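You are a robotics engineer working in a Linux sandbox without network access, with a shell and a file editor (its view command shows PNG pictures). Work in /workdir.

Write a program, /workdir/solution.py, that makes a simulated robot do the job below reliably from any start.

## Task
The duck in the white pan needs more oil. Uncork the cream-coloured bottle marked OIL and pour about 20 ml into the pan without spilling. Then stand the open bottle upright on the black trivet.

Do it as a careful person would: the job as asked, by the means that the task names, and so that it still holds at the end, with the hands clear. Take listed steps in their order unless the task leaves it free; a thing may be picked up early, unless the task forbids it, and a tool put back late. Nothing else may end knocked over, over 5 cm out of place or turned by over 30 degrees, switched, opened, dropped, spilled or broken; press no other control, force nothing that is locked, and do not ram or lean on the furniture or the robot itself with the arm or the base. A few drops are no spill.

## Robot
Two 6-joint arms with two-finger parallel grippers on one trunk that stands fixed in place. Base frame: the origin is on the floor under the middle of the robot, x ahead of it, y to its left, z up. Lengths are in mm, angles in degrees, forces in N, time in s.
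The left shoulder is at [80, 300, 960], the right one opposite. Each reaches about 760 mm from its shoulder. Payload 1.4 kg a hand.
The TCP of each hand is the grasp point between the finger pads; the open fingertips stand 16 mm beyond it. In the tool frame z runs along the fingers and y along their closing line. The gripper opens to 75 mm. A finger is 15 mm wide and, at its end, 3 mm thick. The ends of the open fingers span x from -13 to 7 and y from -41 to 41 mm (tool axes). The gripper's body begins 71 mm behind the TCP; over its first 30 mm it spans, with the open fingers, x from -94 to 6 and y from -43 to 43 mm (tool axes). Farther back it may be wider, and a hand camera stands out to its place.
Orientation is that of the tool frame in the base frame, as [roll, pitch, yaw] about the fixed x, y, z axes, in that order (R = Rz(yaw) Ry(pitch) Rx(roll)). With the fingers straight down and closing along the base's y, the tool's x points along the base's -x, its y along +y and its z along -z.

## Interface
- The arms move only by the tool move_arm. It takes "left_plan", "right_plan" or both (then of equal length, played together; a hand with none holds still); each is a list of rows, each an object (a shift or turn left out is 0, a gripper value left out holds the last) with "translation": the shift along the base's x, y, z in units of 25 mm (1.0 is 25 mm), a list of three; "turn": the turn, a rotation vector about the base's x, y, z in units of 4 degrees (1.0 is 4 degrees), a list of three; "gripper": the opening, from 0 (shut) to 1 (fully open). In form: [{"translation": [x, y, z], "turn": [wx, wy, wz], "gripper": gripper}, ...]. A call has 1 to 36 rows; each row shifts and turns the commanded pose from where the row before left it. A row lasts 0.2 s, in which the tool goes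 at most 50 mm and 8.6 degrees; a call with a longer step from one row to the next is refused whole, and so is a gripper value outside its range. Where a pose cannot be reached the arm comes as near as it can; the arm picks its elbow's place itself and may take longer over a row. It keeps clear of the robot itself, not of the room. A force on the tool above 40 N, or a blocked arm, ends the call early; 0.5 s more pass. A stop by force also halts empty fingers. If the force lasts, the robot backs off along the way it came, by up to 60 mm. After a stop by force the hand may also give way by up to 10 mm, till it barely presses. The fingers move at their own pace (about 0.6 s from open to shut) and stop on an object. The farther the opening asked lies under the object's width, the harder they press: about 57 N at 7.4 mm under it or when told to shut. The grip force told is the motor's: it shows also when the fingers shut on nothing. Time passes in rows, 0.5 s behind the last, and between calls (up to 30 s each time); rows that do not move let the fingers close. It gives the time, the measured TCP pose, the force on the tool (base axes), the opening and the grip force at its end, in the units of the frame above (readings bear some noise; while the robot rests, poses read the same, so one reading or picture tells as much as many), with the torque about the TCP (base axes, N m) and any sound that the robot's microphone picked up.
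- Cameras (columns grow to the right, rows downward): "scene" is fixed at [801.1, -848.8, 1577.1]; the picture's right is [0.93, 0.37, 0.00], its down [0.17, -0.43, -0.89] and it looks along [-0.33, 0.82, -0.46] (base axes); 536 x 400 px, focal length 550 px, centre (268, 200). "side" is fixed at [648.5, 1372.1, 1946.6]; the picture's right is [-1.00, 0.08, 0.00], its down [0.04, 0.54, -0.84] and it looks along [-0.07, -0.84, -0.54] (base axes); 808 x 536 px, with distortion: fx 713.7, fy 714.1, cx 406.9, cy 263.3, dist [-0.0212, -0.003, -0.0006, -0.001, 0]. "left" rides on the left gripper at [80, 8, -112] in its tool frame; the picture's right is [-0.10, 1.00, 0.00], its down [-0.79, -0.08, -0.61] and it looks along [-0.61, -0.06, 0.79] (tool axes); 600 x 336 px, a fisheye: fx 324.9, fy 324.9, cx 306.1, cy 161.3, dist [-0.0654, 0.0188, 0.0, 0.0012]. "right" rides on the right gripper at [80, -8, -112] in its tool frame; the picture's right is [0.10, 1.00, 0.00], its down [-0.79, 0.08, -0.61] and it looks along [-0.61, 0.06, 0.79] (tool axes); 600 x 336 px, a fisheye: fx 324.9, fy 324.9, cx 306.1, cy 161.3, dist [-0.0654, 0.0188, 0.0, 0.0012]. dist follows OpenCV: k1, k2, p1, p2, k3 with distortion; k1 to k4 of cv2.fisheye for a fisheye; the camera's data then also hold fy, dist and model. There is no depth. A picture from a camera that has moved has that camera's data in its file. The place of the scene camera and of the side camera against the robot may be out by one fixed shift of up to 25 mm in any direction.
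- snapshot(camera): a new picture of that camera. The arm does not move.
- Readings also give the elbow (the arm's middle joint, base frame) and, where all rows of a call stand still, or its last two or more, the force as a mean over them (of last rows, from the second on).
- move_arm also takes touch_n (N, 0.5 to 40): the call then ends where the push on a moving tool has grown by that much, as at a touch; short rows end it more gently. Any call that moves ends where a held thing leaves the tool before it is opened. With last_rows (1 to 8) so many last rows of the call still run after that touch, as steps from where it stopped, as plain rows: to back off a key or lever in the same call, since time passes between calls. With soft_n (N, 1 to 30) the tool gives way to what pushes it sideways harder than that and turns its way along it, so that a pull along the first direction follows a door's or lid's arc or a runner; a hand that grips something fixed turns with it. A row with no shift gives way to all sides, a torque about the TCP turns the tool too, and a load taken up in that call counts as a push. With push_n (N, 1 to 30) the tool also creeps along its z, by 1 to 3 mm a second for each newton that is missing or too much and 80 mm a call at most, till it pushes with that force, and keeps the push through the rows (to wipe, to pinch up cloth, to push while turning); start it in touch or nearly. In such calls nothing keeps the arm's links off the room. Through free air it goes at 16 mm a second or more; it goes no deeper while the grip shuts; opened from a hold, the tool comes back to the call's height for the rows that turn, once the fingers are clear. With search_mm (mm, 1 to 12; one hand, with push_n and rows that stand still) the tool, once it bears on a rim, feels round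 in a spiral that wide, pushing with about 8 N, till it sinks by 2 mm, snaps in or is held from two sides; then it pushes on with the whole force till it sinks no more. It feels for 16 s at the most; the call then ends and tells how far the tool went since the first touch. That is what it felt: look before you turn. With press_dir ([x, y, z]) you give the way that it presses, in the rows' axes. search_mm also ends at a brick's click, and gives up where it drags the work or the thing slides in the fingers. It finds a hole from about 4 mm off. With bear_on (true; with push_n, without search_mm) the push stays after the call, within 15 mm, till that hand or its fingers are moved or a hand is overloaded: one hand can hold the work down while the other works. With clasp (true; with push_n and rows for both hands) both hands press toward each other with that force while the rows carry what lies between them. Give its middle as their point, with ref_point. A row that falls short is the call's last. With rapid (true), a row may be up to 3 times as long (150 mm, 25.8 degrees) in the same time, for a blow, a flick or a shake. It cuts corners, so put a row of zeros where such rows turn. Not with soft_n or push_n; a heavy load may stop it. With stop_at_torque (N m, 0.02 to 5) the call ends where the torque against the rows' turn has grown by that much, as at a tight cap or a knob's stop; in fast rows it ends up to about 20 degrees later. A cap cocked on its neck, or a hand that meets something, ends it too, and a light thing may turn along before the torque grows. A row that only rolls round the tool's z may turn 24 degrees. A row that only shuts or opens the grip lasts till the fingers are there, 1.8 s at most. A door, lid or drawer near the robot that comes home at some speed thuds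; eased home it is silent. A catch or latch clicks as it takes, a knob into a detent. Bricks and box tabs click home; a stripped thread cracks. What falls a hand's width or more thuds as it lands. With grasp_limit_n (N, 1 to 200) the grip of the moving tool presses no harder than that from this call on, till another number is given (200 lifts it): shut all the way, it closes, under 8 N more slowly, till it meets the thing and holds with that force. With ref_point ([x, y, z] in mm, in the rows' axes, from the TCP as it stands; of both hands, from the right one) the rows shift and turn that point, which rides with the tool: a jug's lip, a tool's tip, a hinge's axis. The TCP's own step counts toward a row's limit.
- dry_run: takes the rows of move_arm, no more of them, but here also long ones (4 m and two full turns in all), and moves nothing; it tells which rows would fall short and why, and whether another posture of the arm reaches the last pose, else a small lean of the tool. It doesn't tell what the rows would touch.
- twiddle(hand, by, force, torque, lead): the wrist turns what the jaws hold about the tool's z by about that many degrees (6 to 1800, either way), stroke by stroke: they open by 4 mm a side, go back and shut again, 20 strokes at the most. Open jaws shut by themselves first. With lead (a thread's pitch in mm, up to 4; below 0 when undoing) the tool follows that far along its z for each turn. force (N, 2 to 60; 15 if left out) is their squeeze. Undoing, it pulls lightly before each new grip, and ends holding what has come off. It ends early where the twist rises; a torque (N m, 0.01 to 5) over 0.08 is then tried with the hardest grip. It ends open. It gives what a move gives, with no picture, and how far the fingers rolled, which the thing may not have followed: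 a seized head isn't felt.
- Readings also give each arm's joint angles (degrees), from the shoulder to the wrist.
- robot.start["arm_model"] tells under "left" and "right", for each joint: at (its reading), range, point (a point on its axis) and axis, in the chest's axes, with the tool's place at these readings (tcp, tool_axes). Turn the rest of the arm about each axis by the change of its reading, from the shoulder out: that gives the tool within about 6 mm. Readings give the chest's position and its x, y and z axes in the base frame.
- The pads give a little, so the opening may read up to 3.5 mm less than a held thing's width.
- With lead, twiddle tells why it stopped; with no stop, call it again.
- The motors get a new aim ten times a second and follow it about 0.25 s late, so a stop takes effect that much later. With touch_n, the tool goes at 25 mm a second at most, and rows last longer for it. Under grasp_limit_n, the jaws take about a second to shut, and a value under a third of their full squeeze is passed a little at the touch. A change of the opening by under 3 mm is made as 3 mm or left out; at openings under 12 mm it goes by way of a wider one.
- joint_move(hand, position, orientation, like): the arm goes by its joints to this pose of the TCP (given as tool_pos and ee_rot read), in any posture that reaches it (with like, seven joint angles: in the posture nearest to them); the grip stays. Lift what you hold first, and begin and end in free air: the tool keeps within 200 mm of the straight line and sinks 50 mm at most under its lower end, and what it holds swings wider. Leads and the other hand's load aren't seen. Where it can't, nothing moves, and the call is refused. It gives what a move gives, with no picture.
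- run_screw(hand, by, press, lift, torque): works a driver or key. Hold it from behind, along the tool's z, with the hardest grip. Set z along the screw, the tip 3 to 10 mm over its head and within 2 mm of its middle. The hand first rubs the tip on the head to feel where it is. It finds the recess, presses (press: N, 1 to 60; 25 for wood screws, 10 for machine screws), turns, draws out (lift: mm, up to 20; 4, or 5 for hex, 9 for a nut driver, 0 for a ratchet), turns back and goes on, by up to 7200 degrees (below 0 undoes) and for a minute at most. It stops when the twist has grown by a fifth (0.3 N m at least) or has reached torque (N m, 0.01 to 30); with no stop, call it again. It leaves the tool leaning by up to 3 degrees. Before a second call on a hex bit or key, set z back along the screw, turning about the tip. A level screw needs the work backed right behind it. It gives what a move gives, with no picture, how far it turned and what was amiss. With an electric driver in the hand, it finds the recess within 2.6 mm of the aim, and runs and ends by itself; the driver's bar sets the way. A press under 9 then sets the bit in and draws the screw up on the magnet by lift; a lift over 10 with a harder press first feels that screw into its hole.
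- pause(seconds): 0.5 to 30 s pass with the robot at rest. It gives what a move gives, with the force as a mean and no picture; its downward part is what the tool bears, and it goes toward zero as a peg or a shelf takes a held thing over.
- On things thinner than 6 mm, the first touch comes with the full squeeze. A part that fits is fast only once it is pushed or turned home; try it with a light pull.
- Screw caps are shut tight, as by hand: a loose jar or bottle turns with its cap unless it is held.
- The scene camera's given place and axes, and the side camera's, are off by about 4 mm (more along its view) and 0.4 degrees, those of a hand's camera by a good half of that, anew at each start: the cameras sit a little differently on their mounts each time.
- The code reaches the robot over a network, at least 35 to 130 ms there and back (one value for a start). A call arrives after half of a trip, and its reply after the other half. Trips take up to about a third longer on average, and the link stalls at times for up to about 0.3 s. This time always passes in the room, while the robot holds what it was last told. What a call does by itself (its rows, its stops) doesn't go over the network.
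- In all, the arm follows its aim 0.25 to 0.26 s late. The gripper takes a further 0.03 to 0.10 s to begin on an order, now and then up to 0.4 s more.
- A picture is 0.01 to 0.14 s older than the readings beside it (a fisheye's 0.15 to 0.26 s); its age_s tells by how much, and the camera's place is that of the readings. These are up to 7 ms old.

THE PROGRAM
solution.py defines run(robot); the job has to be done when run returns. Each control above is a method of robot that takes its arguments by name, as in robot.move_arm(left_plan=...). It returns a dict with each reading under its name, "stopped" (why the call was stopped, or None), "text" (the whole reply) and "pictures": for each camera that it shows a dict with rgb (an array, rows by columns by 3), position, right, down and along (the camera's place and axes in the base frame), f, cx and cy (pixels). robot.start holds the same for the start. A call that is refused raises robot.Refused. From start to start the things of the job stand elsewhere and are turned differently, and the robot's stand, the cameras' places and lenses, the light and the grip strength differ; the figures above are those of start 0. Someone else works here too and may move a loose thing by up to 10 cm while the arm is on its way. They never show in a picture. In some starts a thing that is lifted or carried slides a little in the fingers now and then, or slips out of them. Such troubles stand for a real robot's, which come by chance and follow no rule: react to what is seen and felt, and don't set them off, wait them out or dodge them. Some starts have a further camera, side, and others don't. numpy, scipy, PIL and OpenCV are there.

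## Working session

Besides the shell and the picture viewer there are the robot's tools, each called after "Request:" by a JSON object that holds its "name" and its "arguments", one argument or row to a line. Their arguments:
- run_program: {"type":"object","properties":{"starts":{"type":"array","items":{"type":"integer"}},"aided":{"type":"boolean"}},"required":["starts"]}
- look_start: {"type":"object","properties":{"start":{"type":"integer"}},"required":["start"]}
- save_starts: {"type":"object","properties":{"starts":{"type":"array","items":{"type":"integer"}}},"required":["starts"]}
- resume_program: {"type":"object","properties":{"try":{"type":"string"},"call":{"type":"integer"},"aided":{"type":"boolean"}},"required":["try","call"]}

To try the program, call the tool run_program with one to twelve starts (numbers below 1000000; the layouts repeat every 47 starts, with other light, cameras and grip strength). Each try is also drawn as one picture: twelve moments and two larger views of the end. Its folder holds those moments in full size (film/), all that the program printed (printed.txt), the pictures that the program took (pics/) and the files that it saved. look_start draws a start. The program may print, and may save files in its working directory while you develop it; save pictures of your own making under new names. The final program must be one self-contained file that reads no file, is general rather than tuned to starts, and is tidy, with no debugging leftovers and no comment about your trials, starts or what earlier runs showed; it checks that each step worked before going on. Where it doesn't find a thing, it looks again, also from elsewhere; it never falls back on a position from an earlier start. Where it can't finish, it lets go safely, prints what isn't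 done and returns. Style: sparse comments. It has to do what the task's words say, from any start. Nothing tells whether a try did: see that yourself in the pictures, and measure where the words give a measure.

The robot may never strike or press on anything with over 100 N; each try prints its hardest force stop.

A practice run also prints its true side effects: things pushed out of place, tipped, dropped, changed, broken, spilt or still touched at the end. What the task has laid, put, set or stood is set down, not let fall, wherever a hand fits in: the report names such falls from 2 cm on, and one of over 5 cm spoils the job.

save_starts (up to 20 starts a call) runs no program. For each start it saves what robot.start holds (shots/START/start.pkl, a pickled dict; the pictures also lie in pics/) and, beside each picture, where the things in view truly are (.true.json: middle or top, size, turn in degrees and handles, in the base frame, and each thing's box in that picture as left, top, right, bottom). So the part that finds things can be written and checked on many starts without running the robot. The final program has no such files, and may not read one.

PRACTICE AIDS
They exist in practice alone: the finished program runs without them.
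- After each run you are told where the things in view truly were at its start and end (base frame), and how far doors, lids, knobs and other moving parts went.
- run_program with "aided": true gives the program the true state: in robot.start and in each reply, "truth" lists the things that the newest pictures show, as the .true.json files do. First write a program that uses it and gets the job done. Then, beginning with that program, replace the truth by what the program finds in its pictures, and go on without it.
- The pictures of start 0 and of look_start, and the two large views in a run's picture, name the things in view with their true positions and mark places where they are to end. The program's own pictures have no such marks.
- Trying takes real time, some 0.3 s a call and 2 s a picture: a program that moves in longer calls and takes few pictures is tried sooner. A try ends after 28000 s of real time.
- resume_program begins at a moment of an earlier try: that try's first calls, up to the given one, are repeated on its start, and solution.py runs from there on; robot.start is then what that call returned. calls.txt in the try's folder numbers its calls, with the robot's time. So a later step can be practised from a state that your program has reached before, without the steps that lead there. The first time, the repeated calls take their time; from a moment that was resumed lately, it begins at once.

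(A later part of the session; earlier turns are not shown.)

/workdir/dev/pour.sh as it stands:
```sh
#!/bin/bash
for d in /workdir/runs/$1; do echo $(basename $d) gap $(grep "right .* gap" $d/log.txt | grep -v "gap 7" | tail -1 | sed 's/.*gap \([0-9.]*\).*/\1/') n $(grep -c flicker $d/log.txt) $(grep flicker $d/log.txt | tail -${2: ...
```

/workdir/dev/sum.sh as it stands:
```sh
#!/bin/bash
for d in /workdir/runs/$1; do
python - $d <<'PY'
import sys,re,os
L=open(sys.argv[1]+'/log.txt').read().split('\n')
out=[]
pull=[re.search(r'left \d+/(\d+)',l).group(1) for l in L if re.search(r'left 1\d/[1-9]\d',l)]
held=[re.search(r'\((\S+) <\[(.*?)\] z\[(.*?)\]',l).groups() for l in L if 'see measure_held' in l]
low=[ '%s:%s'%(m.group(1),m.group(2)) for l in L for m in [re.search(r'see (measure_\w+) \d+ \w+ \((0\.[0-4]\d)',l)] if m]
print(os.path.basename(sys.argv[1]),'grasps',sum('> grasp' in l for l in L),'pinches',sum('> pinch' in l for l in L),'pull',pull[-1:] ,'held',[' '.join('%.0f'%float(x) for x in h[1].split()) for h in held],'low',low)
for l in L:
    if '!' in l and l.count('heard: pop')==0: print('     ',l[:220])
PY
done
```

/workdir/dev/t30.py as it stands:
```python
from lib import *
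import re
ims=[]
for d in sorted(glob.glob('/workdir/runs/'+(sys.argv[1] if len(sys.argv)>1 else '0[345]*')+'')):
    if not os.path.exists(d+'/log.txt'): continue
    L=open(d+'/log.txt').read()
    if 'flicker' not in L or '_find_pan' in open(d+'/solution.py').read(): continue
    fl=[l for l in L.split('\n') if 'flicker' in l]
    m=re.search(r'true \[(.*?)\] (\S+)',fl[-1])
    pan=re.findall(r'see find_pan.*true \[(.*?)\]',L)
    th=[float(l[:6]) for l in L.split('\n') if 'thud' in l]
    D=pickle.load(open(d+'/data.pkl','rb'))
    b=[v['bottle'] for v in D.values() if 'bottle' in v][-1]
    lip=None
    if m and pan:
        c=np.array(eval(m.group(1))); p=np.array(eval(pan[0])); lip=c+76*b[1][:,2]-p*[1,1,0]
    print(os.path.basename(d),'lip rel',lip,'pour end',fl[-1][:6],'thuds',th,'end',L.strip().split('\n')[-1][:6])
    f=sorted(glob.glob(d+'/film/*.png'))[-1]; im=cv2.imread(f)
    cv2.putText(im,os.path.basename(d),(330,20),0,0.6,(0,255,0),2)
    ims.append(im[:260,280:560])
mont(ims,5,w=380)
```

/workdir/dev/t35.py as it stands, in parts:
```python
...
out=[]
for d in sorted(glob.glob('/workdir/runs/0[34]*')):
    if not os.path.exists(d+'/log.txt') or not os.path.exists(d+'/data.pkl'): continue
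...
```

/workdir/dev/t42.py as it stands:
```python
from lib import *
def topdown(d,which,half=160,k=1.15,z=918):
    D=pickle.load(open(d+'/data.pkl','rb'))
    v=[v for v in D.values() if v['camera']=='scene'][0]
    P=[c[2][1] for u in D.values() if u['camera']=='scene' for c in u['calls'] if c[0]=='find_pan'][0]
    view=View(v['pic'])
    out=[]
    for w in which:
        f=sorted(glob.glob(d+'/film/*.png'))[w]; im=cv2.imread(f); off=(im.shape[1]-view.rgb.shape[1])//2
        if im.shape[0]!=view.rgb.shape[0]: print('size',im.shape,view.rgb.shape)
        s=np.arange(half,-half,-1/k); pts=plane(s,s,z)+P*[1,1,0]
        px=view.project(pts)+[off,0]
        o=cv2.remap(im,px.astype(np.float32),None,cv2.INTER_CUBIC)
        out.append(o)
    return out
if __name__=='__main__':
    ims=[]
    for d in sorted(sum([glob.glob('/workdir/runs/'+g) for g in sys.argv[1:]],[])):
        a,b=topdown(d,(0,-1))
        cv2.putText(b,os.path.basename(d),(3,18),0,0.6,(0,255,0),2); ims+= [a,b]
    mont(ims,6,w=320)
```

Request:
{"name": "run_program", "arguments": {
  "starts": [58,60,61,64,48,68,47,49,51,54,75,82],
  "aided": true
}}

```text
start 58: the program ran to its end; ended at 231 s after 335 calls; force stops 0; side effects: none; picture: runs/050_start58/film.png
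truly, at the start (base frame, mm): oil bottle middle [402.0, -116.0, 976.0], turned -17.0 degrees; shallow casserole pan middle [770.0, -160.0, 934.0], turned -90.0 degrees; trivet top [435.0, 53.0, 918.0], turned 162.0 degrees; trivet middle [435.0, 53.0, 909.0], turned 162.0 degrees; cork stopper middle [402.0, -116.0, 1055.0], turned -17.0 degrees; steel mixing bowl middle [715.0, 350.0, 950.0], turned -90.0 degrees; top drawer unit drawer middle [640.0, 300.0, 777.0], slid to 0.0 (shut 0.0, open 635.0); right zone key middle [624.0, -300.0, 905.0], slid to -0.0 (shut 0.0, open 2.0)
truly, at the end (base frame, mm): oil bottle middle [441.0, 64.0, 994.0], turned -46.0 degrees; shallow casserole pan middle [770.0, -160.0, 934.0], turned -90.0 degrees; trivet top [435.0, 53.0, 918.0], turned 162.0 degrees; trivet middle [435.0, 53.0, 909.0], turned 162.0 degrees; cork stopper middle [463.0, 270.0, 913.0], turned 84.0 degrees; hob power key middle [624.0, -40.0, 905.0], slid to -0.0 (shut 0.0, open 2.0); minus key middle [624.0, -85.0, 905.0], slid to -0.0 (shut 0.0, open 2.0); plus key middle [624.0, -125.0, 905.0], slid to -0.0 (shut 0.0, open 2.0); left zone key middle [624.0, -190.0, 905.0], slid to -0.0 (shut 0.0, open 2.0); duck piece middle [699.0, -108.0, 925.0], turned 178.0 degrees; duck piece middle [686.0, -157.0, 919.0], turned -91.0 degrees; duck piece middle [665.0, -186.0, 921.0], turned -90.0 degrees; middle zone key middle [624.0, -245.0, 905.0], slid to -0.0 (shut 0.0, open 2.0); duck piece middle [730.0, -61.0, 918.0], turned 153.0 degrees; duck piece middle [722.0, -123.0, 920.0], turned -120.0 degrees; duck piece middle [734.0, -92.0, 922.0], turned -14.0 degrees
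truly, parts that move: top drawer unit drawer slides from 0 (shut) to 635 (open) mm: 0 at the start, 0 to 0 on the way, 0 at the end; right zone key slides from 0 (shut) to 2 (open) mm: -0 at the start, -0 to -0 on the way, -0 at the end; left zone key slides from 0 (shut) to 2 (open) mm: -0 at the start, -0 to -0 on the way, -0 at the end; plus key slides from 0 (shut) to 2 (open) mm: -0 at the start, -0 to -0 on the way, -0 at the end; middle zone key slides from 0 (shut) to 2 (open) mm: -0 at the start, -0 to -0 on the way, -0 at the end; minus key slides from 0 (shut) to 2 (open) mm: -0 at the start, -0 to -0 on the way, -0 at the end; hob power key slides from 0 (shut) to 2 (open) mm: -0 at the start, -0 to -0 on the way, -0 at the end

start 60: the program ran to its end; ended at 259 s after 315 calls; force stops 0; side effects: none; picture: runs/050_start60/film.png
truly, at the start (base frame, mm): oil bottle middle [420.0, -153.0, 976.0], turned 134.0 degrees; shallow casserole pan middle [770.0, -160.0, 934.0], turned -90.0 degrees; trivet top [429.0, 84.0, 918.0], turned -65.0 degrees; trivet middle [429.0, 84.0, 909.0], turned -65.0 degrees; cork stopper middle [420.0, -153.0, 1055.0], turned 134.0 degrees; steel mixing bowl middle [715.0, 350.0, 950.0], turned -90.0 degrees; top drawer unit drawer middle [640.0, 300.0, 777.0], slid to 0.0 (shut 0.0, open 635.0); right zone key middle [624.0, -300.0, 905.0], slid to -0.0 (shut 0.0, open 2.0)
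truly, at the end (base frame, mm): oil bottle middle [434.0, 73.0, 994.0], turned 136.0 degrees; shallow casserole pan middle [770.0, -160.0, 934.0], turned -90.0 degrees; trivet top [429.0, 84.0, 918.0], turned -65.0 degrees; trivet middle [429.0, 84.0, 909.0], turned -65.0 degrees; cork stopper middle [453.0, 281.0, 913.0], turned -95.0 degrees; hob power key middle [624.0, -40.0, 905.0], slid to -0.0 (shut 0.0, open 2.0); minus key middle [624.0, -85.0, 905.0], slid to -0.0 (shut 0.0, open 2.0); plus key middle [624.0, -125.0, 905.0], slid to -0.0 (shut 0.0, open 2.0); duck piece middle [668.0, -96.0, 924.0], turned -90.0 degrees; left zone key middle [624.0, -190.0, 905.0], slid to -0.0 (shut 0.0, open 2.0); duck piece middle [698.0, -57.0, 924.0], turned -91.0 degrees; duck piece middle [691.0, -94.0, 920.0], turned -90.0 degrees; duck piece middle [665.0, -186.0, 921.0], turned -90.0 degrees; duck piece middle [685.0, -157.0, 919.0], turned -90.0 degrees; duck piece middle [706.0, -84.0, 920.0], turned -90.0 degrees; middle zone key middle [624.0, -245.0, 905.0], slid to -0.0 (shut 0.0, open 2.0)
truly, parts that move: top drawer unit drawer slides from 0 (shut) to 635 (open) mm: 0 at the start, 0 to 0 on the way, 0 at the end; right zone key slides from 0 (shut) to 2 (open) mm: -0 at the start, -0 to -0 on the way, -0 at the end; left zone key slides from 0 (shut) to 2 (open) mm: -0 at the start, -0 to -0 on the way, -0 at the end; middle zone key slides from 0 (shut) to 2 (open) mm: -0 at the start, -0 to -0 on the way, -0 at the end; plus key slides from 0 (shut) to 2 (open) mm: -0 at the start, -0 to -0 on the way, -0 at the end; minus key slides from 0 (shut) to 2 (open) mm: -0 at the start, -0 to -0 on the way, -0 at the end; hob power key slides from 0 (shut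) to 2 (open) mm: -0 at the start, -0 to -0 on the way, -0 at the end

start 61: the program ran to its end; ended at 187 s after 265 calls; force stops 0; side effects: none; picture: runs/050_start61/film.png
truly, at the start (base frame, mm): oil bottle middle [543.0, -238.0, 976.0], turned -144.0 degrees; shallow casserole pan middle [770.0, -160.0, 934.0], turned -90.0 degrees; trivet top [429.0, 104.0, 918.0], turned 174.0 degrees; trivet middle [429.0, 104.0, 909.0], turned 174.0 degrees; cork stopper middle [543.0, -238.0, 1055.0], turned -144.0 degrees; steel mixing bowl middle [715.0, 350.0, 950.0], turned -90.0 degrees; top drawer unit drawer middle [640.0, 300.0, 777.0], slid to 0.0 (shut 0.0, open 635.0); right zone key middle [624.0, -300.0, 905.0], slid to -0.0 (shut 0.0, open 2.0)
truly, at the end (base frame, mm): oil bottle middle [445.0, 119.0, 994.0], turned -131.0 degrees; shallow casserole pan middle [770.0, -160.0, 934.0], turned -90.0 degrees; trivet top [429.0, 104.0, 918.0], turned 174.0 degrees; trivet middle [429.0, 104.0, 909.0], turned 174.0 degrees; cork stopper middle [442.0, 319.0, 913.0], turned 6.0 degrees; hob power key middle [624.0, -40.0, 905.0], slid to -0.0 (shut 0.0, open 2.0); minus key middle [624.0, -85.0, 905.0], slid to -0.0 (shut 0.0, open 2.0); plus key middle [624.0, -125.0, 905.0], slid to -0.0 (shut 0.0, open 2.0); duck piece middle [667.0, -96.0, 924.0], turned -93.0 degrees; duck piece middle [697.0, -57.0, 924.0], turned -94.0 degrees; duck piece middle [689.0, -96.0, 920.0], turned -95.0 degrees; left zone key middle [624.0, -190.0, 905.0], slid to -0.0 (shut 0.0, open 2.0); duck piece middle [712.0, -69.0, 926.0], turned 45.0 degrees; duck piece middle [685.0, -157.0, 919.0], turned -90.0 degrees; duck piece middle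 [665.0, -186.0, 921.0], turned -90.0 degrees; slotted turner middle [758.0, 167.0, 916.0], turned -2.0 degrees
truly, parts that move: top drawer unit drawer slides from 0 (shut) to 635 (open) mm: 0 at the start, 0 to 0 on the way, 0 at the end; right zone key slides from 0 (shut) to 2 (open) mm: -0 at the start, -0 to -0 on the way, -0 at the end; middle zone key slides from 0 (shut) to 2 (open) mm: -0 at the start, -0 to -0 on the way, -0 at the end; left zone key slides from 0 (shut) to 2 (open) mm: -0 at the start, -0 to -0 on the way, -0 at the end; plus key slides from 0 (shut) to 2 (open) mm: -0 at the start, -0 to -0 on the way, -0 at the end; minus key slides from 0 (shut) to 2 (open) mm: -0 at the start, -0 to -0 on the way, -0 at the end; hob power key slides from 0 (shut) to 2 (open) mm: -0 at the start, -0 to -0 on the way, -0 at the end

start 64: the program ran to its end; ended at 209 s after 295 calls; force stops 0; side effects: none; picture: runs/050_start64/film.png
truly, at the start (base frame, mm): oil bottle middle [417.0, -194.0, 976.0], turned -1.0 degrees; shallow casserole pan middle [770.0, -160.0, 934.0], turned -90.0 degrees; trivet top [423.0, 123.0, 918.0], turned -148.0 degrees; trivet middle [423.0, 123.0, 909.0], turned -148.0 degrees; cork stopper middle [417.0, -194.0, 1055.0], turned -1.0 degrees; steel mixing bowl middle [715.0, 350.0, 950.0], turned -90.0 degrees; top drawer unit drawer middle [640.0, 300.0, 777.0], slid to 0.0 (shut 0.0, open 635.0); right zone key middle [624.0, -300.0, 905.0], slid to -0.0 (shut 0.0, open 2.0)
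truly, at the end (base frame, mm): oil bottle middle [416.0, 132.0, 994.0], turned 51.0 degrees; shallow casserole pan middle [770.0, -160.0, 934.0], turned -90.0 degrees; trivet top [423.0, 123.0, 918.0], turned -148.0 degrees; trivet middle [423.0, 123.0, 909.0], turned -148.0 degrees; cork stopper middle [440.0, 323.0, 913.0], turned -177.0 degrees; hob power key middle [624.0, -40.0, 905.0], slid to -0.0 (shut 0.0, open 2.0); minus key middle [624.0, -85.0, 905.0], slid to -0.0 (shut 0.0, open 2.0); plus key middle [624.0, -125.0, 905.0], slid to -0.0 (shut 0.0, open 2.0); duck piece middle [668.0, -96.0, 924.0], turned -90.0 degrees; duck piece middle [690.0, -94.0, 920.0], turned -85.0 degrees; left zone key middle [624.0, -190.0, 905.0], slid to -0.0 (shut 0.0, open 2.0); slotted turner middle [758.0, 167.0, 916.0], turned -2.0 degrees; duck piece middle [685.0, -157.0, 919.0], turned -90.0 degrees; duck piece middle [721.0, -89.0, 925.0], turned -106.0 degrees
truly, parts that move: top drawer unit drawer slides from 0 (shut) to 635 (open) mm: 0 at the start, 0 to 0 on the way, 0 at the end; right zone key slides from 0 (shut) to 2 (open) mm: -0 at the start, -0 to -0 on the way, -0 at the end; middle zone key slides from 0 (shut) to 2 (open) mm: -0 at the start, -0 to -0 on the way, -0 at the end; left zone key slides from 0 (shut) to 2 (open) mm: -0 at the start, -0 to -0 on the way, -0 at the end; plus key slides from 0 (shut) to 2 (open) mm: -0 at the start, -0 to -0 on the way, -0 at the end; minus key slides from 0 (shut) to 2 (open) mm: -0 at the start, -0 to -0 on the way, -0 at the end; hob power key slides from 0 (shut) to 2 (open) mm: -0 at the start, -0 to -0 on the way, -0 at the end

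start 48: the program ran to its end; ended at 193 s after 293 calls; force stops 0; side effects: none; picture: runs/050_start48/film.png
truly, at the start (base frame, mm): oil bottle middle [414.0, -125.0, 976.0], turned -96.0 degrees; shallow casserole pan middle [770.0, -110.0, 934.0], turned -90.0 degrees; trivet top [418.0, 130.0, 918.0], turned 164.0 degrees; trivet middle [418.0, 130.0, 909.0], turned 164.0 degrees; cork stopper middle [414.0, -125.0, 1055.0], turned -96.0 degrees; top drawer unit drawer middle [640.0, 350.0, 777.0], slid to 0.0 (shut 0.0, open 635.0); steel mixing bowl middle [715.0, 400.0, 950.0], turned -90.0 degrees; slotted turner middle [758.0, 217.0, 916.0], turned -2.0 degrees
truly, at the end (base frame, mm): oil bottle middle [409.0, 136.0, 994.0], turned -40.0 degrees; shallow casserole pan middle [770.0, -110.0, 934.0], turned -90.0 degrees; trivet top [418.0, 130.0, 918.0], turned 164.0 degrees; trivet middle [418.0, 130.0, 909.0], turned 164.0 degrees; cork stopper middle [424.0, 334.0, 913.0], turned 97.0 degrees; hob power key middle [624.0, 10.0, 905.0], slid to -0.0 (shut 0.0, open 2.0); minus key middle [624.0, -35.0, 905.0], slid to -0.0 (shut 0.0, open 2.0); plus key middle [624.0, -75.0, 905.0], slid to -0.0 (shut 0.0, open 2.0); duck piece middle [683.0, -41.0, 924.0], turned -135.0 degrees; left zone key middle [624.0, -140.0, 905.0], slid to -0.0 (shut 0.0, open 2.0); duck piece middle [698.0, -7.0, 924.0], turned -89.0 degrees; duck piece middle [703.0, -45.0, 920.0], turned -113.0 degrees; duck piece middle [685.0, -107.0, 919.0], turned -90.0 degrees; duck piece middle [665.0, -136.0, 921.0], turned -90.0 degrees; duck piece middle [729.0, -6.0, 920.0], turned 58.0 degrees; middle zone key middle [624.0, -195.0,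 905.0], slid to -0.0 (shut 0.0, open 2.0)
truly, parts that move: top drawer unit drawer slides from 0 (shut) to 635 (open) mm: 0 at the start, 0 to 0 on the way, 0 at the end; middle zone key slides from 0 (shut) to 2 (open) mm: -0 at the start, -0 to -0 on the way, -0 at the end; left zone key slides from 0 (shut) to 2 (open) mm: -0 at the start, -0 to -0 on the way, -0 at the end; right zone key slides from 0 (shut) to 2 (open) mm: -0 at the start, -0 to -0 on the way, -0 at the end; plus key slides from 0 (shut) to 2 (open) mm: -0 at the start, -0 to -0 on the way, -0 at the end; minus key slides from 0 (shut) to 2 (open) mm: -0 at the start, -0 to -0 on the way, -0 at the end; hob power key slides from 0 (shut) to 2 (open) mm: -0 at the start, -0 to -0 on the way, -0 at the end

start 68: the program ran to its end; ended at 217 s after 309 calls; force stops 0; side effects: none; picture: runs/050_start68/film.png
truly, at the start (base frame, mm): oil bottle middle [454.0, -85.0, 976.0], turned 40.0 degrees; shallow casserole pan middle [770.0, -110.0, 934.0], turned -90.0 degrees; trivet top [462.0, 125.0, 918.0], turned 5.0 degrees; trivet middle [462.0, 125.0, 909.0], turned 5.0 degrees; cork stopper middle [454.0, -85.0, 1055.0], turned 40.0 degrees; top drawer unit drawer middle [640.0, 350.0, 777.0], slid to 0.0 (shut 0.0, open 635.0); steel mixing bowl middle [715.0, 400.0, 950.0], turned -90.0 degrees; slotted turner middle [758.0, 217.0, 916.0], turned -2.0 degrees
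truly, at the end (base frame, mm): oil bottle middle [464.0, 132.0, 994.0], turned 46.0 degrees; shallow casserole pan middle [770.0, -110.0, 934.0], turned -90.0 degrees; trivet top [462.0, 125.0, 918.0], turned 5.0 degrees; trivet middle [462.0, 125.0, 909.0], turned 5.0 degrees; cork stopper middle [487.0, 332.0, 913.0], turned -177.0 degrees; hob power key middle [624.0, 10.0, 905.0], slid to -0.0 (shut 0.0, open 2.0); minus key middle [624.0, -35.0, 905.0], slid to -0.0 (shut 0.0, open 2.0); plus key middle [624.0, -75.0, 905.0], slid to -0.0 (shut 0.0, open 2.0); duck piece middle [677.0, -50.0, 924.0], turned 121.0 degrees; duck piece middle [699.0, -19.0, 921.0], turned -148.0 degrees; left zone key middle [624.0, -140.0, 905.0], slid to -0.0 (shut 0.0, open 2.0); duck piece middle [695.0, -84.0, 927.0], turned 137.0 degrees; duck piece middle [685.0, -111.0, 919.0], turned -95.0 degrees; duck piece middle [665.0, -136.0, 921.0], turned -90.0 degrees; middle zone key middle [624.0, -195.0, 905.0], slid to -0.0 (shut 0.0, open 2.0); duck piece middle [739.0, -9.0, 919.0], turned 79.0 degrees
truly, parts that move: top drawer unit drawer slides from 0 (shut) to 635 (open) mm: 0 at the start, 0 to 0 on the way, 0 at the end; left zone key slides from 0 (shut) to 2 (open) mm: -0 at the start, -0 to -0 on the way, -0 at the end; middle zone key slides from 0 (shut) to 2 (open) mm: -0 at the start, -0 to -0 on the way, -0 at the end; right zone key slides from 0 (shut) to 2 (open) mm: -0 at the start, -0 to -0 on the way, -0 at the end; plus key slides from 0 (shut) to 2 (open) mm: -0 at the start, -0 to -0 on the way, -0 at the end; minus key slides from 0 (shut) to 2 (open) mm: -0 at the start, -0 to -0 on the way, -0 at the end; hob power key slides from 0 (shut)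 to 2 (open) mm: -0 at the start, -0 to -0 on the way, -0 at the end

start 47: the program ran to its end; ended at 298 s after 393 calls; force stops 0; side effects: none; picture: runs/050_start47/film.png
truly, at the start (base frame, mm): oil bottle middle [420.0, -154.0, 976.0], turned 37.0 degrees; shallow casserole pan middle [770.0, -60.0, 934.0], turned -90.0 degrees; trivet top [430.0, 206.0, 918.0], turned -119.0 degrees; trivet middle [430.0, 206.0, 909.0], turned -119.0 degrees; cork stopper middle [420.0, -154.0, 1055.0], turned 37.0 degrees; hob power key middle [624.0, 60.0, 905.0], slid to -0.0 (shut 0.0, open 2.0); top drawer unit drawer middle [640.0, 400.0, 777.0], slid to 0.0 (shut 0.0, open 635.0); slotted turner middle [758.0, 267.0, 916.0], turned -2.0 degrees; steel mixing bowl middle [715.0, 450.0, 950.0], turned -90.0 degrees; minus key middle [624.0, 15.0, 905.0], slid to -0.0 (shut 0.0, open 2.0)
truly, at the end (base frame, mm): oil bottle middle [434.0, 197.0, 994.0], turned 52.0 degrees; shallow casserole pan middle [770.0, -60.0, 934.0], turned -90.0 degrees; trivet top [430.0, 206.0, 918.0], turned -119.0 degrees; trivet middle [430.0, 206.0, 909.0], turned -119.0 degrees; cork stopper middle [481.0, 437.0, 912.0], turned -82.0 degrees; hob power key middle [624.0, 60.0, 905.0], slid to -0.0 (shut 0.0, open 2.0); minus key middle [624.0, 15.0, 905.0], slid to -0.0 (shut 0.0, open 2.0); plus key middle [624.0, -25.0, 905.0], slid to -0.0 (shut 0.0, open 2.0); duck piece middle [676.0, 4.0, 924.0], turned -91.0 degrees; duck piece middle [697.0, 42.0, 924.0], turned -91.0 degrees; left zone key middle [624.0, -90.0, 905.0], slid to -0.0 (shut 0.0, open 2.0); duck piece middle [684.0, -41.0, 921.0], turned -81.0 degrees; duck piece middle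 [702.0, -13.0, 917.0], turned -121.0 degrees; duck piece middle [690.0, -71.0, 922.0], turned 143.0 degrees; duck piece middle [737.0, 41.0, 920.0], turned -25.0 degrees; duck piece middle [733.0, 1.0, 926.0], turned -93.0 degrees
truly, parts that move: hob power key slides from 0 (shut) to 2 (open) mm: -0 at the start, -0 to -0 on the way, -0 at the end; top drawer unit drawer slides from 0 (shut) to 635 (open) mm: 0 at the start, 0 to 0 on the way, 0 at the end; minus key slides from 0 (shut) to 2 (open) mm: -0 at the start, -0 to -0 on the way, -0 at the end; right zone key slides from 0 (shut) to 2 (open) mm: -0 at the start, -0 to -0 on the way, -0 at the end; middle zone key slides from 0 (shut) to 2 (open) mm: -0 at the start, -0 to -0 on the way, -0 at the end; left zone key slides from 0 (shut) to 2 (open) mm: -0 at the start, -0 to -0 on the way, -0 at the end; plus key slides from 0 (shut) to 2 (open) mm: -0 at the start, -0 to -0 on the way, -0 at the end

start 49: the program ran to its end; ended at 196 s after 293 calls; force stops 0; side effects: none; picture: runs/050_start49/film.png
truly, at the start (base frame, mm): oil bottle middle [441.0, -26.0, 976.0], turned 151.0 degrees; shallow casserole pan middle [770.0, -60.0, 934.0], turned -90.0 degrees; trivet top [417.0, 137.0, 918.0], turned 106.0 degrees; trivet middle [417.0, 137.0, 909.0], turned 106.0 degrees; cork stopper middle [441.0, -26.0, 1055.0], turned 151.0 degrees; hob power key middle [624.0, 60.0, 905.0], slid to -0.0 (shut 0.0, open 2.0); top drawer unit drawer middle [640.0, 400.0, 777.0], slid to 0.0 (shut 0.0, open 635.0); slotted turner middle [758.0, 267.0, 916.0], turned -2.0 degrees; minus key middle [624.0, 15.0, 905.0], slid to -0.0 (shut 0.0, open 2.0); steel mixing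 bowl middle [715.0, 450.0, 950.0], turned -90.0 degrees
truly, at the end (base frame, mm): oil bottle middle [417.0, 142.0, 994.0], turned 140.0 degrees; shallow casserole pan middle [770.0, -60.0, 934.0], turned -90.0 degrees; trivet top [417.0, 137.0, 918.0], turned 106.0 degrees; trivet middle [417.0, 137.0, 909.0], turned 106.0 degrees; cork stopper middle [441.0, 348.0, 913.0], turned -86.0 degrees; hob power key middle [624.0, 60.0, 905.0], slid to -0.0 (shut 0.0, open 2.0); minus key middle [624.0, 15.0, 905.0], slid to -0.0 (shut 0.0, open 2.0); plus key middle [624.0, -25.0, 905.0], slid to -0.0 (shut 0.0, open 2.0); duck piece middle [667.0, 6.0, 925.0], turned -103.0 degrees; left zone key middle [624.0, -90.0, 905.0], slid to -0.0 (shut 0.0, open 2.0); duck piece middle [691.0, 16.0, 925.0], turned 31.0 degrees; duck piece middle [698.0, 43.0, 924.0], turned -90.0 degrees; duck piece middle [667.0, -82.0, 921.0], turned 171.0 degrees; middle zone key middle [624.0, -145.0, 905.0], slid to -0.0 (shut 0.0, open 2.0); duck piece middle [692.0, -65.0, 921.0], turned -71.0 degrees; duck piece middle [710.0, 19.0, 920.0], turned -89.0 degrees
truly, parts that move: hob power key slides from 0 (shut) to 2 (open) mm: -0 at the start, -0 to -0 on the way, -0 at the end; top drawer unit drawer slides from 0 (shut) to 635 (open) mm: 0 at the start, 0 to 0 on the way, 0 at the end; minus key slides from 0 (shut) to 2 (open) mm: -0 at the start, -0 to -0 on the way, -0 at the end; left zone key slides from 0 (shut) to 2 (open) mm: -0 at the start, -0 to -0 on the way, -0 at the end; middle zone key slides from 0 (shut) to 2 (open) mm: -0 at the start, -0 to -0 on the way, -0 at the end; plus key slides from 0 (shut) to 2 (open) mm: -0 at the start, -0 to -0 on the way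, -0 at the end; right zone key slides from 0 (shut) to 2 (open) mm: -0 at the start, -0 to -0 on the way, -0 at the end

start 51: the program ran to its end; ended at 189 s after 280 calls; force stops 0; side effects: none; picture: runs/050_start51/film.png
truly, at the start (base frame, mm): oil bottle middle [451.0, -75.0, 976.0], turned 77.0 degrees; shallow casserole pan middle [770.0, 40.0, 934.0], turned -90.0 degrees; trivet top [476.0, 121.0, 918.0], turned 66.0 degrees; trivet middle [476.0, 121.0, 909.0], turned 66.0 degrees; hob power key middle [624.0, 160.0, 905.0], slid to -0.0 (shut 0.0, open 2.0); minus key middle [624.0, 115.0, 905.0], slid to -0.0 (shut 0.0, open 2.0); cork stopper middle [451.0, -75.0, 1055.0], turned 77.0 degrees; plus key middle [624.0, 75.0, 905.0], slid to -0.0 (shut 0.0, open 2.0); duck piece middle [668.0, 104.0, 924.0], turned -90.0 degrees; duck piece middle [698.0, 143.0, 924.0], turned -90.0 degrees; slotted turner middle [758.0, 367.0, 916.0], turned -2.0 degrees; duck piece middle [691.0, 106.0, 920.0], turned -90.0 degrees; left zone key middle [624.0, 10.0, 905.0], slid to -0.0 (shut 0.0, open 2.0)
truly, at the end (base frame, mm): oil bottle middle [482.0, 131.0, 994.0], turned 135.0 degrees; shallow casserole pan middle [770.0, 40.0, 934.0], turned -90.0 degrees; trivet top [476.0, 121.0, 918.0], turned 66.0 degrees; trivet middle [476.0, 121.0, 909.0], turned 66.0 degrees; cork stopper middle [505.0, 330.0, 913.0], turned -90.0 degrees; plus key middle [624.0, 75.0, 905.0], slid to -0.0 (shut 0.0, open 2.0); minus key middle [624.0, 115.0, 905.0], slid to -0.0 (shut 0.0, open 2.0); left zone key middle [624.0, 10.0, 905.0], slid to -0.0 (shut 0.0, open 2.0); hob power key middle [624.0, 160.0, 905.0], slid to -0.0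 (shut 0.0, open 2.0); middle zone key middle [624.0, -45.0, 905.0], slid to -0.0 (shut 0.0, open 2.0); duck piece middle [668.0, 1.0, 921.0], turned -108.0 degrees; duck piece middle [688.0, 118.0, 921.0], turned 159.0 degrees; duck piece middle [691.0, 20.0, 926.0], turned -119.0 degrees; right zone key middle [624.0, -100.0, 905.0], slid to -0.0 (shut 0.0, open 2.0); duck piece middle [686.0, -11.0, 922.0], turned -86.0 degrees; duck piece middle [698.0, 85.0, 923.0], turned 36.0 degrees
truly, parts that move: hob power key slides from 0 (shut) to 2 (open) mm: -0 at the start, -0 to -0 on the way, -0 at the end; minus key slides from 0 (shut) to 2 (open) mm: -0 at the start, -0 to -0 on the way, -0 at the end; plus key slides from 0 (shut) to 2 (open) mm: -0 at the start, -0 to -0 on the way, -0 at the end; left zone key slides from 0 (shut) to 2 (open) mm: -0 at the start, -0 to -0 on the way, -0 at the end; right zone key slides from 0 (shut) to 2 (open) mm: -0 at the start, -0 to -0 on the way, -0 at the end; middle zone key slides from 0 (shut) to 2 (open) mm: -0 at the start, -0 to -0 on the way, -0 at the end; top pan drawer unit pan drawer slides from 0 (shut) to 635 (open) mm: 0 at the start, 0 to 0 on the way, 0 at the end; top drawer unit drawer slides from 0 (shut) to 635 (open) mm: 0 at the start, 0 to 0 on the way, 0 at the end

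start 54: the program ran to its end; ended at 193 s after 292 calls; force stops 0; side effects: none; picture: runs/050_start54/film.png
truly, at the start (base frame, mm): oil bottle middle [422.0, -183.0, 976.0], turned 53.0 degrees; shallow casserole pan middle [820.0, -210.0, 934.0], turned -90.0 degrees; trivet top [482.0, 28.0, 918.0], turned -110.0 degrees; cork stopper middle [422.0, -183.0, 1055.0], turned 53.0 degrees; trivet middle [482.0, 28.0, 909.0], turned -110.0 degrees; middle zone key middle [674.0, -295.0, 905.0], slid to -0.0 (shut 0.0, open 2.0); right zone key middle [674.0, -350.0, 905.0], slid to -0.0 (shut 0.0, open 2.0); left zone key middle [674.0, -240.0, 905.0], slid to -0.0 (shut 0.0, open 2.0); plus key middle [674.0, -175.0, 905.0], slid to -0.0 (shut 0.0, open 2.0); minus key middle [674.0, -135.0, 905.0], slid to -0.0 (shut 0.0, open 2.0); top drawer unit drawer middle [690.0, 250.0, 777.0], slid to 0.0 (shut 0.0, open 635.0); duck piece middle [715.0, -236.0, 921.0], turned -90.0 degrees; hob power key middle [674.0, -90.0, 905.0], slid to -0.0 (shut 0.0, open 2.0); duck piece middle [730.0, -290.0, 921.0], turned -90.0 degrees; top pan drawer unit pan drawer middle [689.0, -450.0, 776.0], slid to 0.0 (shut 0.0, open 635.0); duck piece middle [735.0, -207.0, 919.0], turned -90.0 degrees
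truly, at the end (base frame, mm): oil bottle middle [484.0, 30.0, 994.0], turned 39.0 degrees; shallow casserole pan middle [820.0, -210.0, 934.0], turned -90.0 degrees; trivet top [482.0, 28.0, 918.0], turned -110.0 degrees; trivet middle [482.0, 28.0, 909.0], turned -110.0 degrees; cork stopper middle [500.0, 229.0, 913.0], turned 169.0 degrees; hob power key middle [674.0, -90.0, 905.0], slid to -0.0 (shut 0.0, open 2.0); minus key middle [674.0, -135.0, 905.0], slid to -0.0 (shut 0.0, open 2.0); plus key middle [674.0, -175.0, 905.0], slid to -0.0 (shut 0.0, open 2.0); duck piece middle [718.0, -146.0, 924.0], turned -93.0 degrees; duck piece middle [748.0, -107.0, 924.0], turned -91.0 degrees; left zone key middle [674.0, -240.0, 905.0], slid to -0.0 (shut 0.0, open 2.0); duck piece middle [745.0, -144.0, 920.0], turned -89.0 degrees; duck piece middle [757.0, -134.0, 920.0], turned -87.0 degrees; duck piece middle [735.0, -207.0, 919.0], turned -90.0 degrees; duck piece middle [715.0, -236.0, 921.0], turned -91.0 degrees; duck piece middle [779.0, -98.0, 925.0], turned -90.0 degrees
truly, parts that move: middle zone key slides from 0 (shut) to 2 (open) mm: -0 at the start, -0 to -0 on the way, -0 at the end; right zone key slides from 0 (shut) to 2 (open) mm: -0 at the start, -0 to -0 on the way, -0 at the end; left zone key slides from 0 (shut) to 2 (open) mm: -0 at the start, -0 to -0 on the way, -0 at the end; plus key slides from 0 (shut) to 2 (open) mm: -0 at the start, -0 to -0 on the way, -0 at the end; minus key slides from 0 (shut) to 2 (open) mm: -0 at the start, -0 to -0 on the way, -0 at the end; top drawer unit drawer slides from 0 (shut) to 635 (open) mm: 0 at the start, 0 to 0 on the way, 0 at the end; hob power key slides from 0 (shut) to 2 (open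) mm: -0 at the start, -0 to -0 on the way, -0 at the end; top pan drawer unit pan drawer slides from 0 (shut) to 635 (open) mm: 0 at the start, 0 to 0 on the way, 0 at the end

start 75: the program ran to its end; ended at 321 s after 507 calls; force stops 0; side effects: spilled 12 ml or g; duck was pushed out of place; duck was pushed out of place; duck was pushed out of place; duck was pushed out of place; duck was pushed out of place; picture: runs/050_start75/film.png
truly, at the start (base frame, mm): oil bottle middle [455.0, 108.0, 976.0], turned 43.0 degrees; shallow casserole pan middle [770.0, -10.0, 934.0], turned -90.0 degrees; trivet top [438.0, 283.0, 918.0], turned -148.0 degrees; trivet middle [438.0, 283.0, 909.0], turned -148.0 degrees; cork stopper middle [455.0, 108.0, 1055.0], turned 43.0 degrees; hob power key middle [624.0, 110.0, 905.0], slid to -0.0 (shut 0.0, open 2.0); minus key middle [624.0, 65.0, 905.0], slid to -0.0 (shut 0.0, open 2.0); slotted turner middle [758.0, 317.0, 916.0], turned -2.0 degrees; plus key middle [624.0, 25.0, 905.0], slid to -0.0 (shut 0.0, open 2.0); top drawer unit drawer middle [640.0, 450.0, 777.0], slid to 0.0 (shut 0.0, open 635.0)
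truly, at the end (base frame, mm): oil bottle middle [437.0, 298.0, 994.0], turned 56.0 degrees; shallow casserole pan middle [770.0, -10.0, 934.0], turned -90.0 degrees; trivet top [438.0, 283.0, 918.0], turned -148.0 degrees; trivet middle [438.0, 283.0, 909.0], turned -148.0 degrees; cork stopper middle [453.0, 505.0, 913.0], turned -152.0 degrees; duck piece middle [675.0, 62.0, 920.0], turned 51.0 degrees; slotted turner middle [758.0, 317.0, 916.0], turned -2.0 degrees; duck piece middle [661.0, 1.0, 927.0], turned 138.0 degrees; duck piece middle [693.0, 41.0, 926.0], turned -132.0 degrees; duck piece middle [677.0, 19.0, 928.0], turned 58.0 degrees; duck piece middle [715.0, 68.0, 922.0], turned 69.0 degrees; left zone key middle [624.0, -40.0, 905.0], slid to -0.0 (shut 0.0, open 2.0); duck piece middle [766.0, 102.0, 923.0], turned 51.0 degrees; duck piece middle [719.0, 12.0, 927.0], turned -107.0 degrees; steel mixing bowl middle [715.0, 500.0, 950.0], turned -90.0 degrees; duck piece middle [682.0, -39.0, 924.0], turned -42.0 degrees
truly, parts that move: hob power key slides from 0 (shut) to 2 (open) mm: -0 at the start, -0 to -0 on the way, -0 at the end; minus key slides from 0 (shut) to 2 (open) mm: -0 at the start, -0 to -0 on the way, -0 at the end; plus key slides from 0 (shut) to 2 (open) mm: -0 at the start, -0 to -0 on the way, -0 at the end; top drawer unit drawer slides from 0 (shut) to 635 (open) mm: 0 at the start, 0 to 0 on the way, 0 at the end; left zone key slides from 0 (shut) to 2 (open) mm: -0 at the start, -0 to -0 on the way, -0 at the end; middle zone key slides from 0 (shut) to 2 (open) mm: -0 at the start, -0 to -0 on the way, -0 at the end; right zone key slides from 0 (shut) to 2 (open) mm: -0 at the start, -0 to -0 on the way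, -0 at the end

start 82: the program ran to its end; ended at 177 s after 261 calls; force stops 0; side effects: none; picture: runs/050_start82/film.png
truly, at the start (base frame, mm): oil bottle middle [408.0, -40.0, 976.0], turned -123.0 degrees; shallow casserole pan middle [770.0, -60.0, 934.0], turned -90.0 degrees; trivet top [445.0, 139.0, 918.0], turned 101.0 degrees; trivet middle [445.0, 139.0, 909.0], turned 101.0 degrees; cork stopper middle [408.0, -40.0, 1055.0], turned -123.0 degrees; hob power key middle [624.0, 60.0, 905.0], slid to -0.0 (shut 0.0, open 2.0); top drawer unit drawer middle [640.0, 400.0, 777.0], slid to 0.0 (shut 0.0, open 635.0); slotted turner middle [758.0, 267.0, 916.0], turned -2.0 degrees; minus key middle [624.0, 15.0, 905.0], slid to -0.0 (shut 0.0, open 2.0); steel mixing bowl middle [715.0, 450.0, 950.0], turned -90.0 degrees
truly, at the end (base frame, mm): oil bottle middle [452.0, 140.0, 994.0], turned -132.0 degrees; shallow casserole pan middle [770.0, -60.0, 934.0], turned -90.0 degrees; trivet top [445.0, 139.0, 918.0], turned 101.0 degrees; trivet middle [445.0, 139.0, 909.0], turned 101.0 degrees; cork stopper middle [465.0, 351.0, 913.0], turned 7.0 degrees; hob power key middle [624.0, 60.0, 905.0], slid to -0.0 (shut 0.0, open 2.0); minus key middle [624.0, 15.0, 905.0], slid to -0.0 (shut 0.0, open 2.0); plus key middle [624.0, -25.0, 905.0], slid to -0.0 (shut 0.0, open 2.0); duck piece middle [668.0, 4.0, 924.0], turned -90.0 degrees; left zone key middle [624.0, -90.0, 905.0], slid to -0.0 (shut 0.0, open 2.0); duck piece middle [691.0, 6.0, 920.0], turned -90.0 degrees; duck piece middle [698.0, 43.0, 924.0], turned -90.0 degrees; duck piece middle [665.0, -86.0, 921.0], turned -90.0 degrees; duck piece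 middle [685.0, -57.0, 919.0], turned -90.0 degrees; middle zone key middle [624.0, -145.0, 905.0], slid to -0.0 (shut 0.0, open 2.0); duck piece middle [706.0, 16.0, 920.0], turned -90.0 degrees
truly, parts that move: hob power key slides from 0 (shut) to 2 (open) mm: -0 at the start, -0 to -0 on the way, -0 at the end; top drawer unit drawer slides from 0 (shut) to 635 (open) mm: 0 at the start, 0 to 0 on the way, 0 at the end; minus key slides from 0 (shut) to 2 (open) mm: -0 at the start, -0 to -0 on the way, -0 at the end; middle zone key slides from 0 (shut) to 2 (open) mm: -0 at the start, -0 to -0 on the way, -0 at the end; right zone key slides from 0 (shut) to 2 (open) mm: -0 at the start, -0 to -0 on the way, -0 at the end; left zone key slides from 0 (shut) to 2 (open) mm: -0 at the start, -0 to -0 on the way, -0 at the end; plus key slides from 0 (shut) to 2 (open) mm: -0 at the start, -0 to -0 on the way, -0 at the end
```

```bash
cd /workdir; dev/sum.sh '050_*' | cut -c1-330; dev/pour.sh '050_*' 7 | cut -c1-250; cd dev; sed -i "s#runs/0\[34\]\*#runs/'+(sys.argv[1] if len(sys.argv)>1 else '0[345]*')+'#" t30.py t43.py; python t30.py '050_*'; python t43.py '050_*' | grep -v '^\[' | cut -c1-220; python t42.py '050_*'
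```

```text
050_start47 grasps 5 pinches 1 pull ['26'] held ['84 -1 24', '84 -1 22', '84 -1 22', '89 -1 22', '88 -0 20', '89 -0 20', '91 0 20'] low ['measure_close:0.46', 'measure_close:0.36', 'measure_close:0.48', 'measure_close:0.37', 'measure_corked:0.49', 'measure_close:0.42', 'measure_close:0.37', 'measure_close:0.45', 'measure_close:0
       297.3    ! None ['heard: thud']
050_start48 grasps 1 pinches 1 pull ['20'] held ['80 1 28', '81 1 31', '85 1 33', '86 0 34', '86 1 35', '86 1 35', '85 1 34'] low ['measure_held:0.48', 'measure_open:0.42', 'measure_open:0.46']
050_start49 grasps 1 pinches 1 pull ['16'] held ['80 0 26', '80 0 24', '80 -0 24', '78 -1 24', '78 -2 23', '79 -0 23', '80 0 25'] low ['measure_held:0.45', 'measure_held:0.45', 'measure_open:0.45']
050_start51 grasps 1 pinches 1 pull ['22'] held ['80 1 27', '78 0 27', '78 -0 28', '78 -1 27', '78 -0 26', '78 0 29', '84 -1 30'] low ['measure_held:0.36', 'measure_held:0.48', 'measure_held:0.40', 'measure_held:0.43', 'measure_held:0.43', 'measure_held:0.41', 'measure_held:0.41']
050_start54 grasps 1 pinches 1 pull ['26'] held ['82 0 25', '82 0 23', '81 1 24', '81 -0 24', '81 -0 24', '81 1 24', '82 0 23'] low ['measure_held:0.43', 'measure_held:0.49', 'measure_open:0.44', 'measure_open:0.48']
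050_start58 grasps 2 pinches 1 pull ['28'] held ['72 1 33', '80 -0 30', '80 -1 26', '86 -1 29', '85 -1 31', '88 -1 36', '88 -0 39', '88 1 38'] low ['measure_close:0.47', 'measure_held:0.48', 'measure_held:0.46', 'measure_held:0.44', 'measure_held:0.49', 'measure_open:0.42']
        25.4    ! stopped in row 6 (right hand): the held thing left the tool; the commanded pose is now the measured one ['stopped in row 6 (right hand): the held thing left the tool; the commanded pose is now the measured on
050_start60 grasps 3 pinches 1 pull ['18'] held ['99 0 31', '80 -0 25', '77 -0 27', '76 0 26', '76 -2 26', '75 -2 25', '75 -2 28', '83 -0 28', '90 1 30'] low ['measure_held:0.39', 'measure_held:0.40', 'measure_held:0.42', 'measure_held:0.43', 'measure_open:0.42', 'measure_open:0.42', 'measure_open:0.45']
        27.3    ! stopped in row 6 (right hand): the held thing left the tool; the commanded pose is now the measured one ['stopped in row 6 (right hand): the held thing left the tool; the commanded pose is now the measured on
        58.8    ! stopped in row 6 (right hand): the held thing left the tool; the commanded pose is now the measured one ['stopped in row 6 (right hand): the held thing left the tool; the commanded pose is now the measured on
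050_start61 grasps 1 pinches 1 pull ['16'] held ['79 -0 24', '79 -0 22', '79 -1 23', '78 -1 24', '78 -1 24', '79 -1 23', '79 0 20'] low ['measure_held:0.47', 'measure_held:0.39', 'measure_open:0.46', 'measure_open:0.45', 'measure_open:0.49']
050_start64 grasps 1 pinches 1 pull ['24'] held ['82 -1 24', '102 0 24', '80 -0 24', '79 -2 23', '78 -1 25', '78 -2 22', '78 -1 22', '78 -0 20'] low ['measure_corked:0.48', 'measure_held:0.46', 'measure_held:0.40', 'measure_held:0.41', 'measure_held:0.43', 'measure_held:0.48', 'measure_rim:0.48', 'measure_held:0.47', 'measure_he
050_start68 grasps 1 pinches 1 pull ['22'] held ['81 -1 26', '80 -1 23', '80 -2 24', '80 -1 26', '80 -2 26', '80 -2 25', '80 -1 23'] low ['measure_open:0.41', 'measure_open:0.41']
        91.0    ! None ["left hand out of reach, approached as far as the arm can: row 1 (row 1: the arm can't take that pose from this posture; short by 0.0 mm and 3.0 degrees)"]
050_start75 grasps 2 pinches 1 pull ['24'] held ['80 -1 24', '80 -0 27', '73 -1 26', '72 0 27', '71 -2 28', '71 -1 28', '74 -0 27', '70 -0 27'] low ['measure_held:0.44', 'measure_held:0.44', 'measure_held:0.44', 'measure_held:0.42', 'measure_rim:0.49', 'measure_held:0.41', 'measure_held:0.32']
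        30.5    ! stopped in row 6 (right hand): the held thing left the tool; the commanded pose is now the measured one ['stopped in row 6 (right hand): the held thing left the tool; the commanded pose is now the measured on
       262.7    ! None ['heard: thud']
       264.9    ! None ['heard: thud']
       267.0    ! None ['heard: thud']
       272.6    ! None ['heard: thud']
       295.5    ! None ['heard: thud, thud']
       299.6    ! None ['heard: thud, thud']
       304.2    ! None ['heard: thud']
       306.4    ! None ['heard: thud']
       307.6    ! None ['heard: thud, thud']
       308.9    ! None ['heard: thud']
       310.5    ! None ['heard: thud']
       311.3    ! None ['heard: thud']
       318.9    ! None ['right hand out of reach, approached as far as the arm can: row 4 (row 4: the arm is stretched; short by 8.0 mm and 1.0 degrees)', 'heard: thud']
       319.8    ! None ['right hand out of reach, approached as far as the arm can: row 1 (row 1: the arm is stretched; short by 5.0 mm and 1.0 degrees)']
050_start82 grasps 1 pinches 1 pull ['18'] held ['80 1 27', '80 1 26', '79 1 26', '79 -0 26', '79 -0 26', '78 1 26', '79 1 26'] low ['measure_held:0.43', 'measure_held:0.48', 'measure_rim:0.47', 'measure_open:0.41', 'measure_open:0.47']
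       116.5    ! stopped in row 2 (right hand): the arm was blocked; the commanded pose is now the measured one ['stopped in row 2 (right hand): the arm was blocked; the commanded pose is now the measured one']
050_start47 gap 42.4 n 33 185@85.1[4,3,4,3]85 190@85.7[4,3,3,3]86 195@85.9[3,3,3,4]86 200@86.9[4,3,3,3]87 205@87.2[25,17,19,9]88 210@89.8[61,82,71,39]90 215@89.8[53,59,46,29]90
050_start48 gap 48.4 n 32 146@83.7[3,13,4,3]85 151@84.4[3,3,2,3]86 156@84.6[3,3,2,3]86 161@84.9[2,3,3,3]86 166@85.6[16,62,65,9]87 171@88.6[36,64,45,48]90 176@88.6[75,68,46,41]90
050_start49 gap 48.7 n 33 151@89.3[2,2,3,2]87 156@89.9[2,2,2,2]87 161@90.4[3,2,2,2]88 166@90.9[21,2,3,2]88 171@91.6[19,11,22,26]89 176@94.0[42,45,53,55]91 181@94.0[29,31,34,54]91
050_start51 gap 48.5 n 32 145@86.0[1,3,2,2]84 150@86.3[3,2,2,2]84 155@86.8[2,2,2,4]85 160@87.3[2,2,3,2]85 165@87.7[6,4,21,19]85 170@90.9[35,50,7,57]88 175@90.9[45,51,16,64]88
050_start54 gap 42.7 n 31 142@89.4[2,3,2,2]86 147@90.1[2,2,2,2]87 152@90.7[2,2,2,2]87 157@90.9[2,2,2,2]87 162@91.5[12,19,22,17]88 167@94.2[37,34,39,65]91 172@94.2[43,42,76,70]91
050_start58 gap 48.3 n 33 158@86.1[2,1,1,2]85 163@86.6[1,1,4,1]86 168@87.0[1,1,1,2]86 173@87.3[4,1,1,1]87 178@87.8[10,12,14,15]87 183@90.9[53,81,77,22]90 188@90.9[58,67,22,24]90
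050_start60 gap 48.2 n 26 136@85.5[5,3,1,1]84 141@85.9[2,1,1,3]85 146@86.3[1,2,2,2]85 151@86.7[2,1,3,1]85 156@87.3[37,19,23,1]86 161@90.3[42,41,21,31]89 166@90.3[54,57,53,70]89
050_start61 gap 42.5 n 27 124@83.3[2,2,2,2]84 129@83.9[2,2,2,2]84 134@84.5[31,4,3,2]85 139@84.8[16,14,6,7]85 144@84.8[24,22,17,18]85 149@87.0[23,56,64,64]87 154@87.0[54,55,71,74]87
050_start64 gap 42.6 n 29 134@85.7[2,3,2,2]84 139@86.3[2,3,2,2]84 144@86.6[2,2,2,3]85 149@87.2[18,2,2,2]85 154@87.6[23,6,12,17]86 159@90.1[38,32,42,17]88 164@90.1[12,28,48,46]88
050_start68 gap 42.5 n 34 156@90.1[2,3,3,2]87 161@90.6[2,2,2,2]88 166@91.2[10,3,2,3]88 171@91.6[2,2,2,3]89 176@92.3[32,33,49,41]89 181@94.8[53,82,63,80]92 186@94.8[83,72,73,60]92
050_start75 gap 42.7 n 62 307@97.4[12,11,4,6]98 312@100.3[8,10,10,7]101 317@100.3[10,7,6,6]101 322@100.7[4,5,9,5]102 327@101.2[8,26,40,28]102 332@103.4[6,24,20,7]104 337@103.4[7,8,19,17]104
050_start82 gap 42.9 n 27 124@85.9[1,2,3,4]83 129@86.3[3,2,3,2]84 134@86.3[4,2,3,2]84 139@86.7[2,3,8,4]84 144@86.7[2,3,4,4]84 149@89.3[33,34,30,16]87 154@89.3[12,34,34,22]87Traceback (most recent call last):
  File "/workdir/dev/t30.py", line 21, in <module>
    mont(ims,5,w=380)
    ~~~~^^^^^^^^^^^^^
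  File "/workdir/dev/mont.py", line 15, in mont
    cv2.imwrite(out,np.vstack(rows))
                    ~~~~~~~~~^^^^^^
    return _nx.concatenate(arrs, 0, dtype=dtype, casting=casting)
           ~~~~~~~~~~~~~~~^^^^^^^^^^^^^^^^^^^^^^^^^^^^^^^^^^^^^^^
ValueError: need at least one array to concatenate
```

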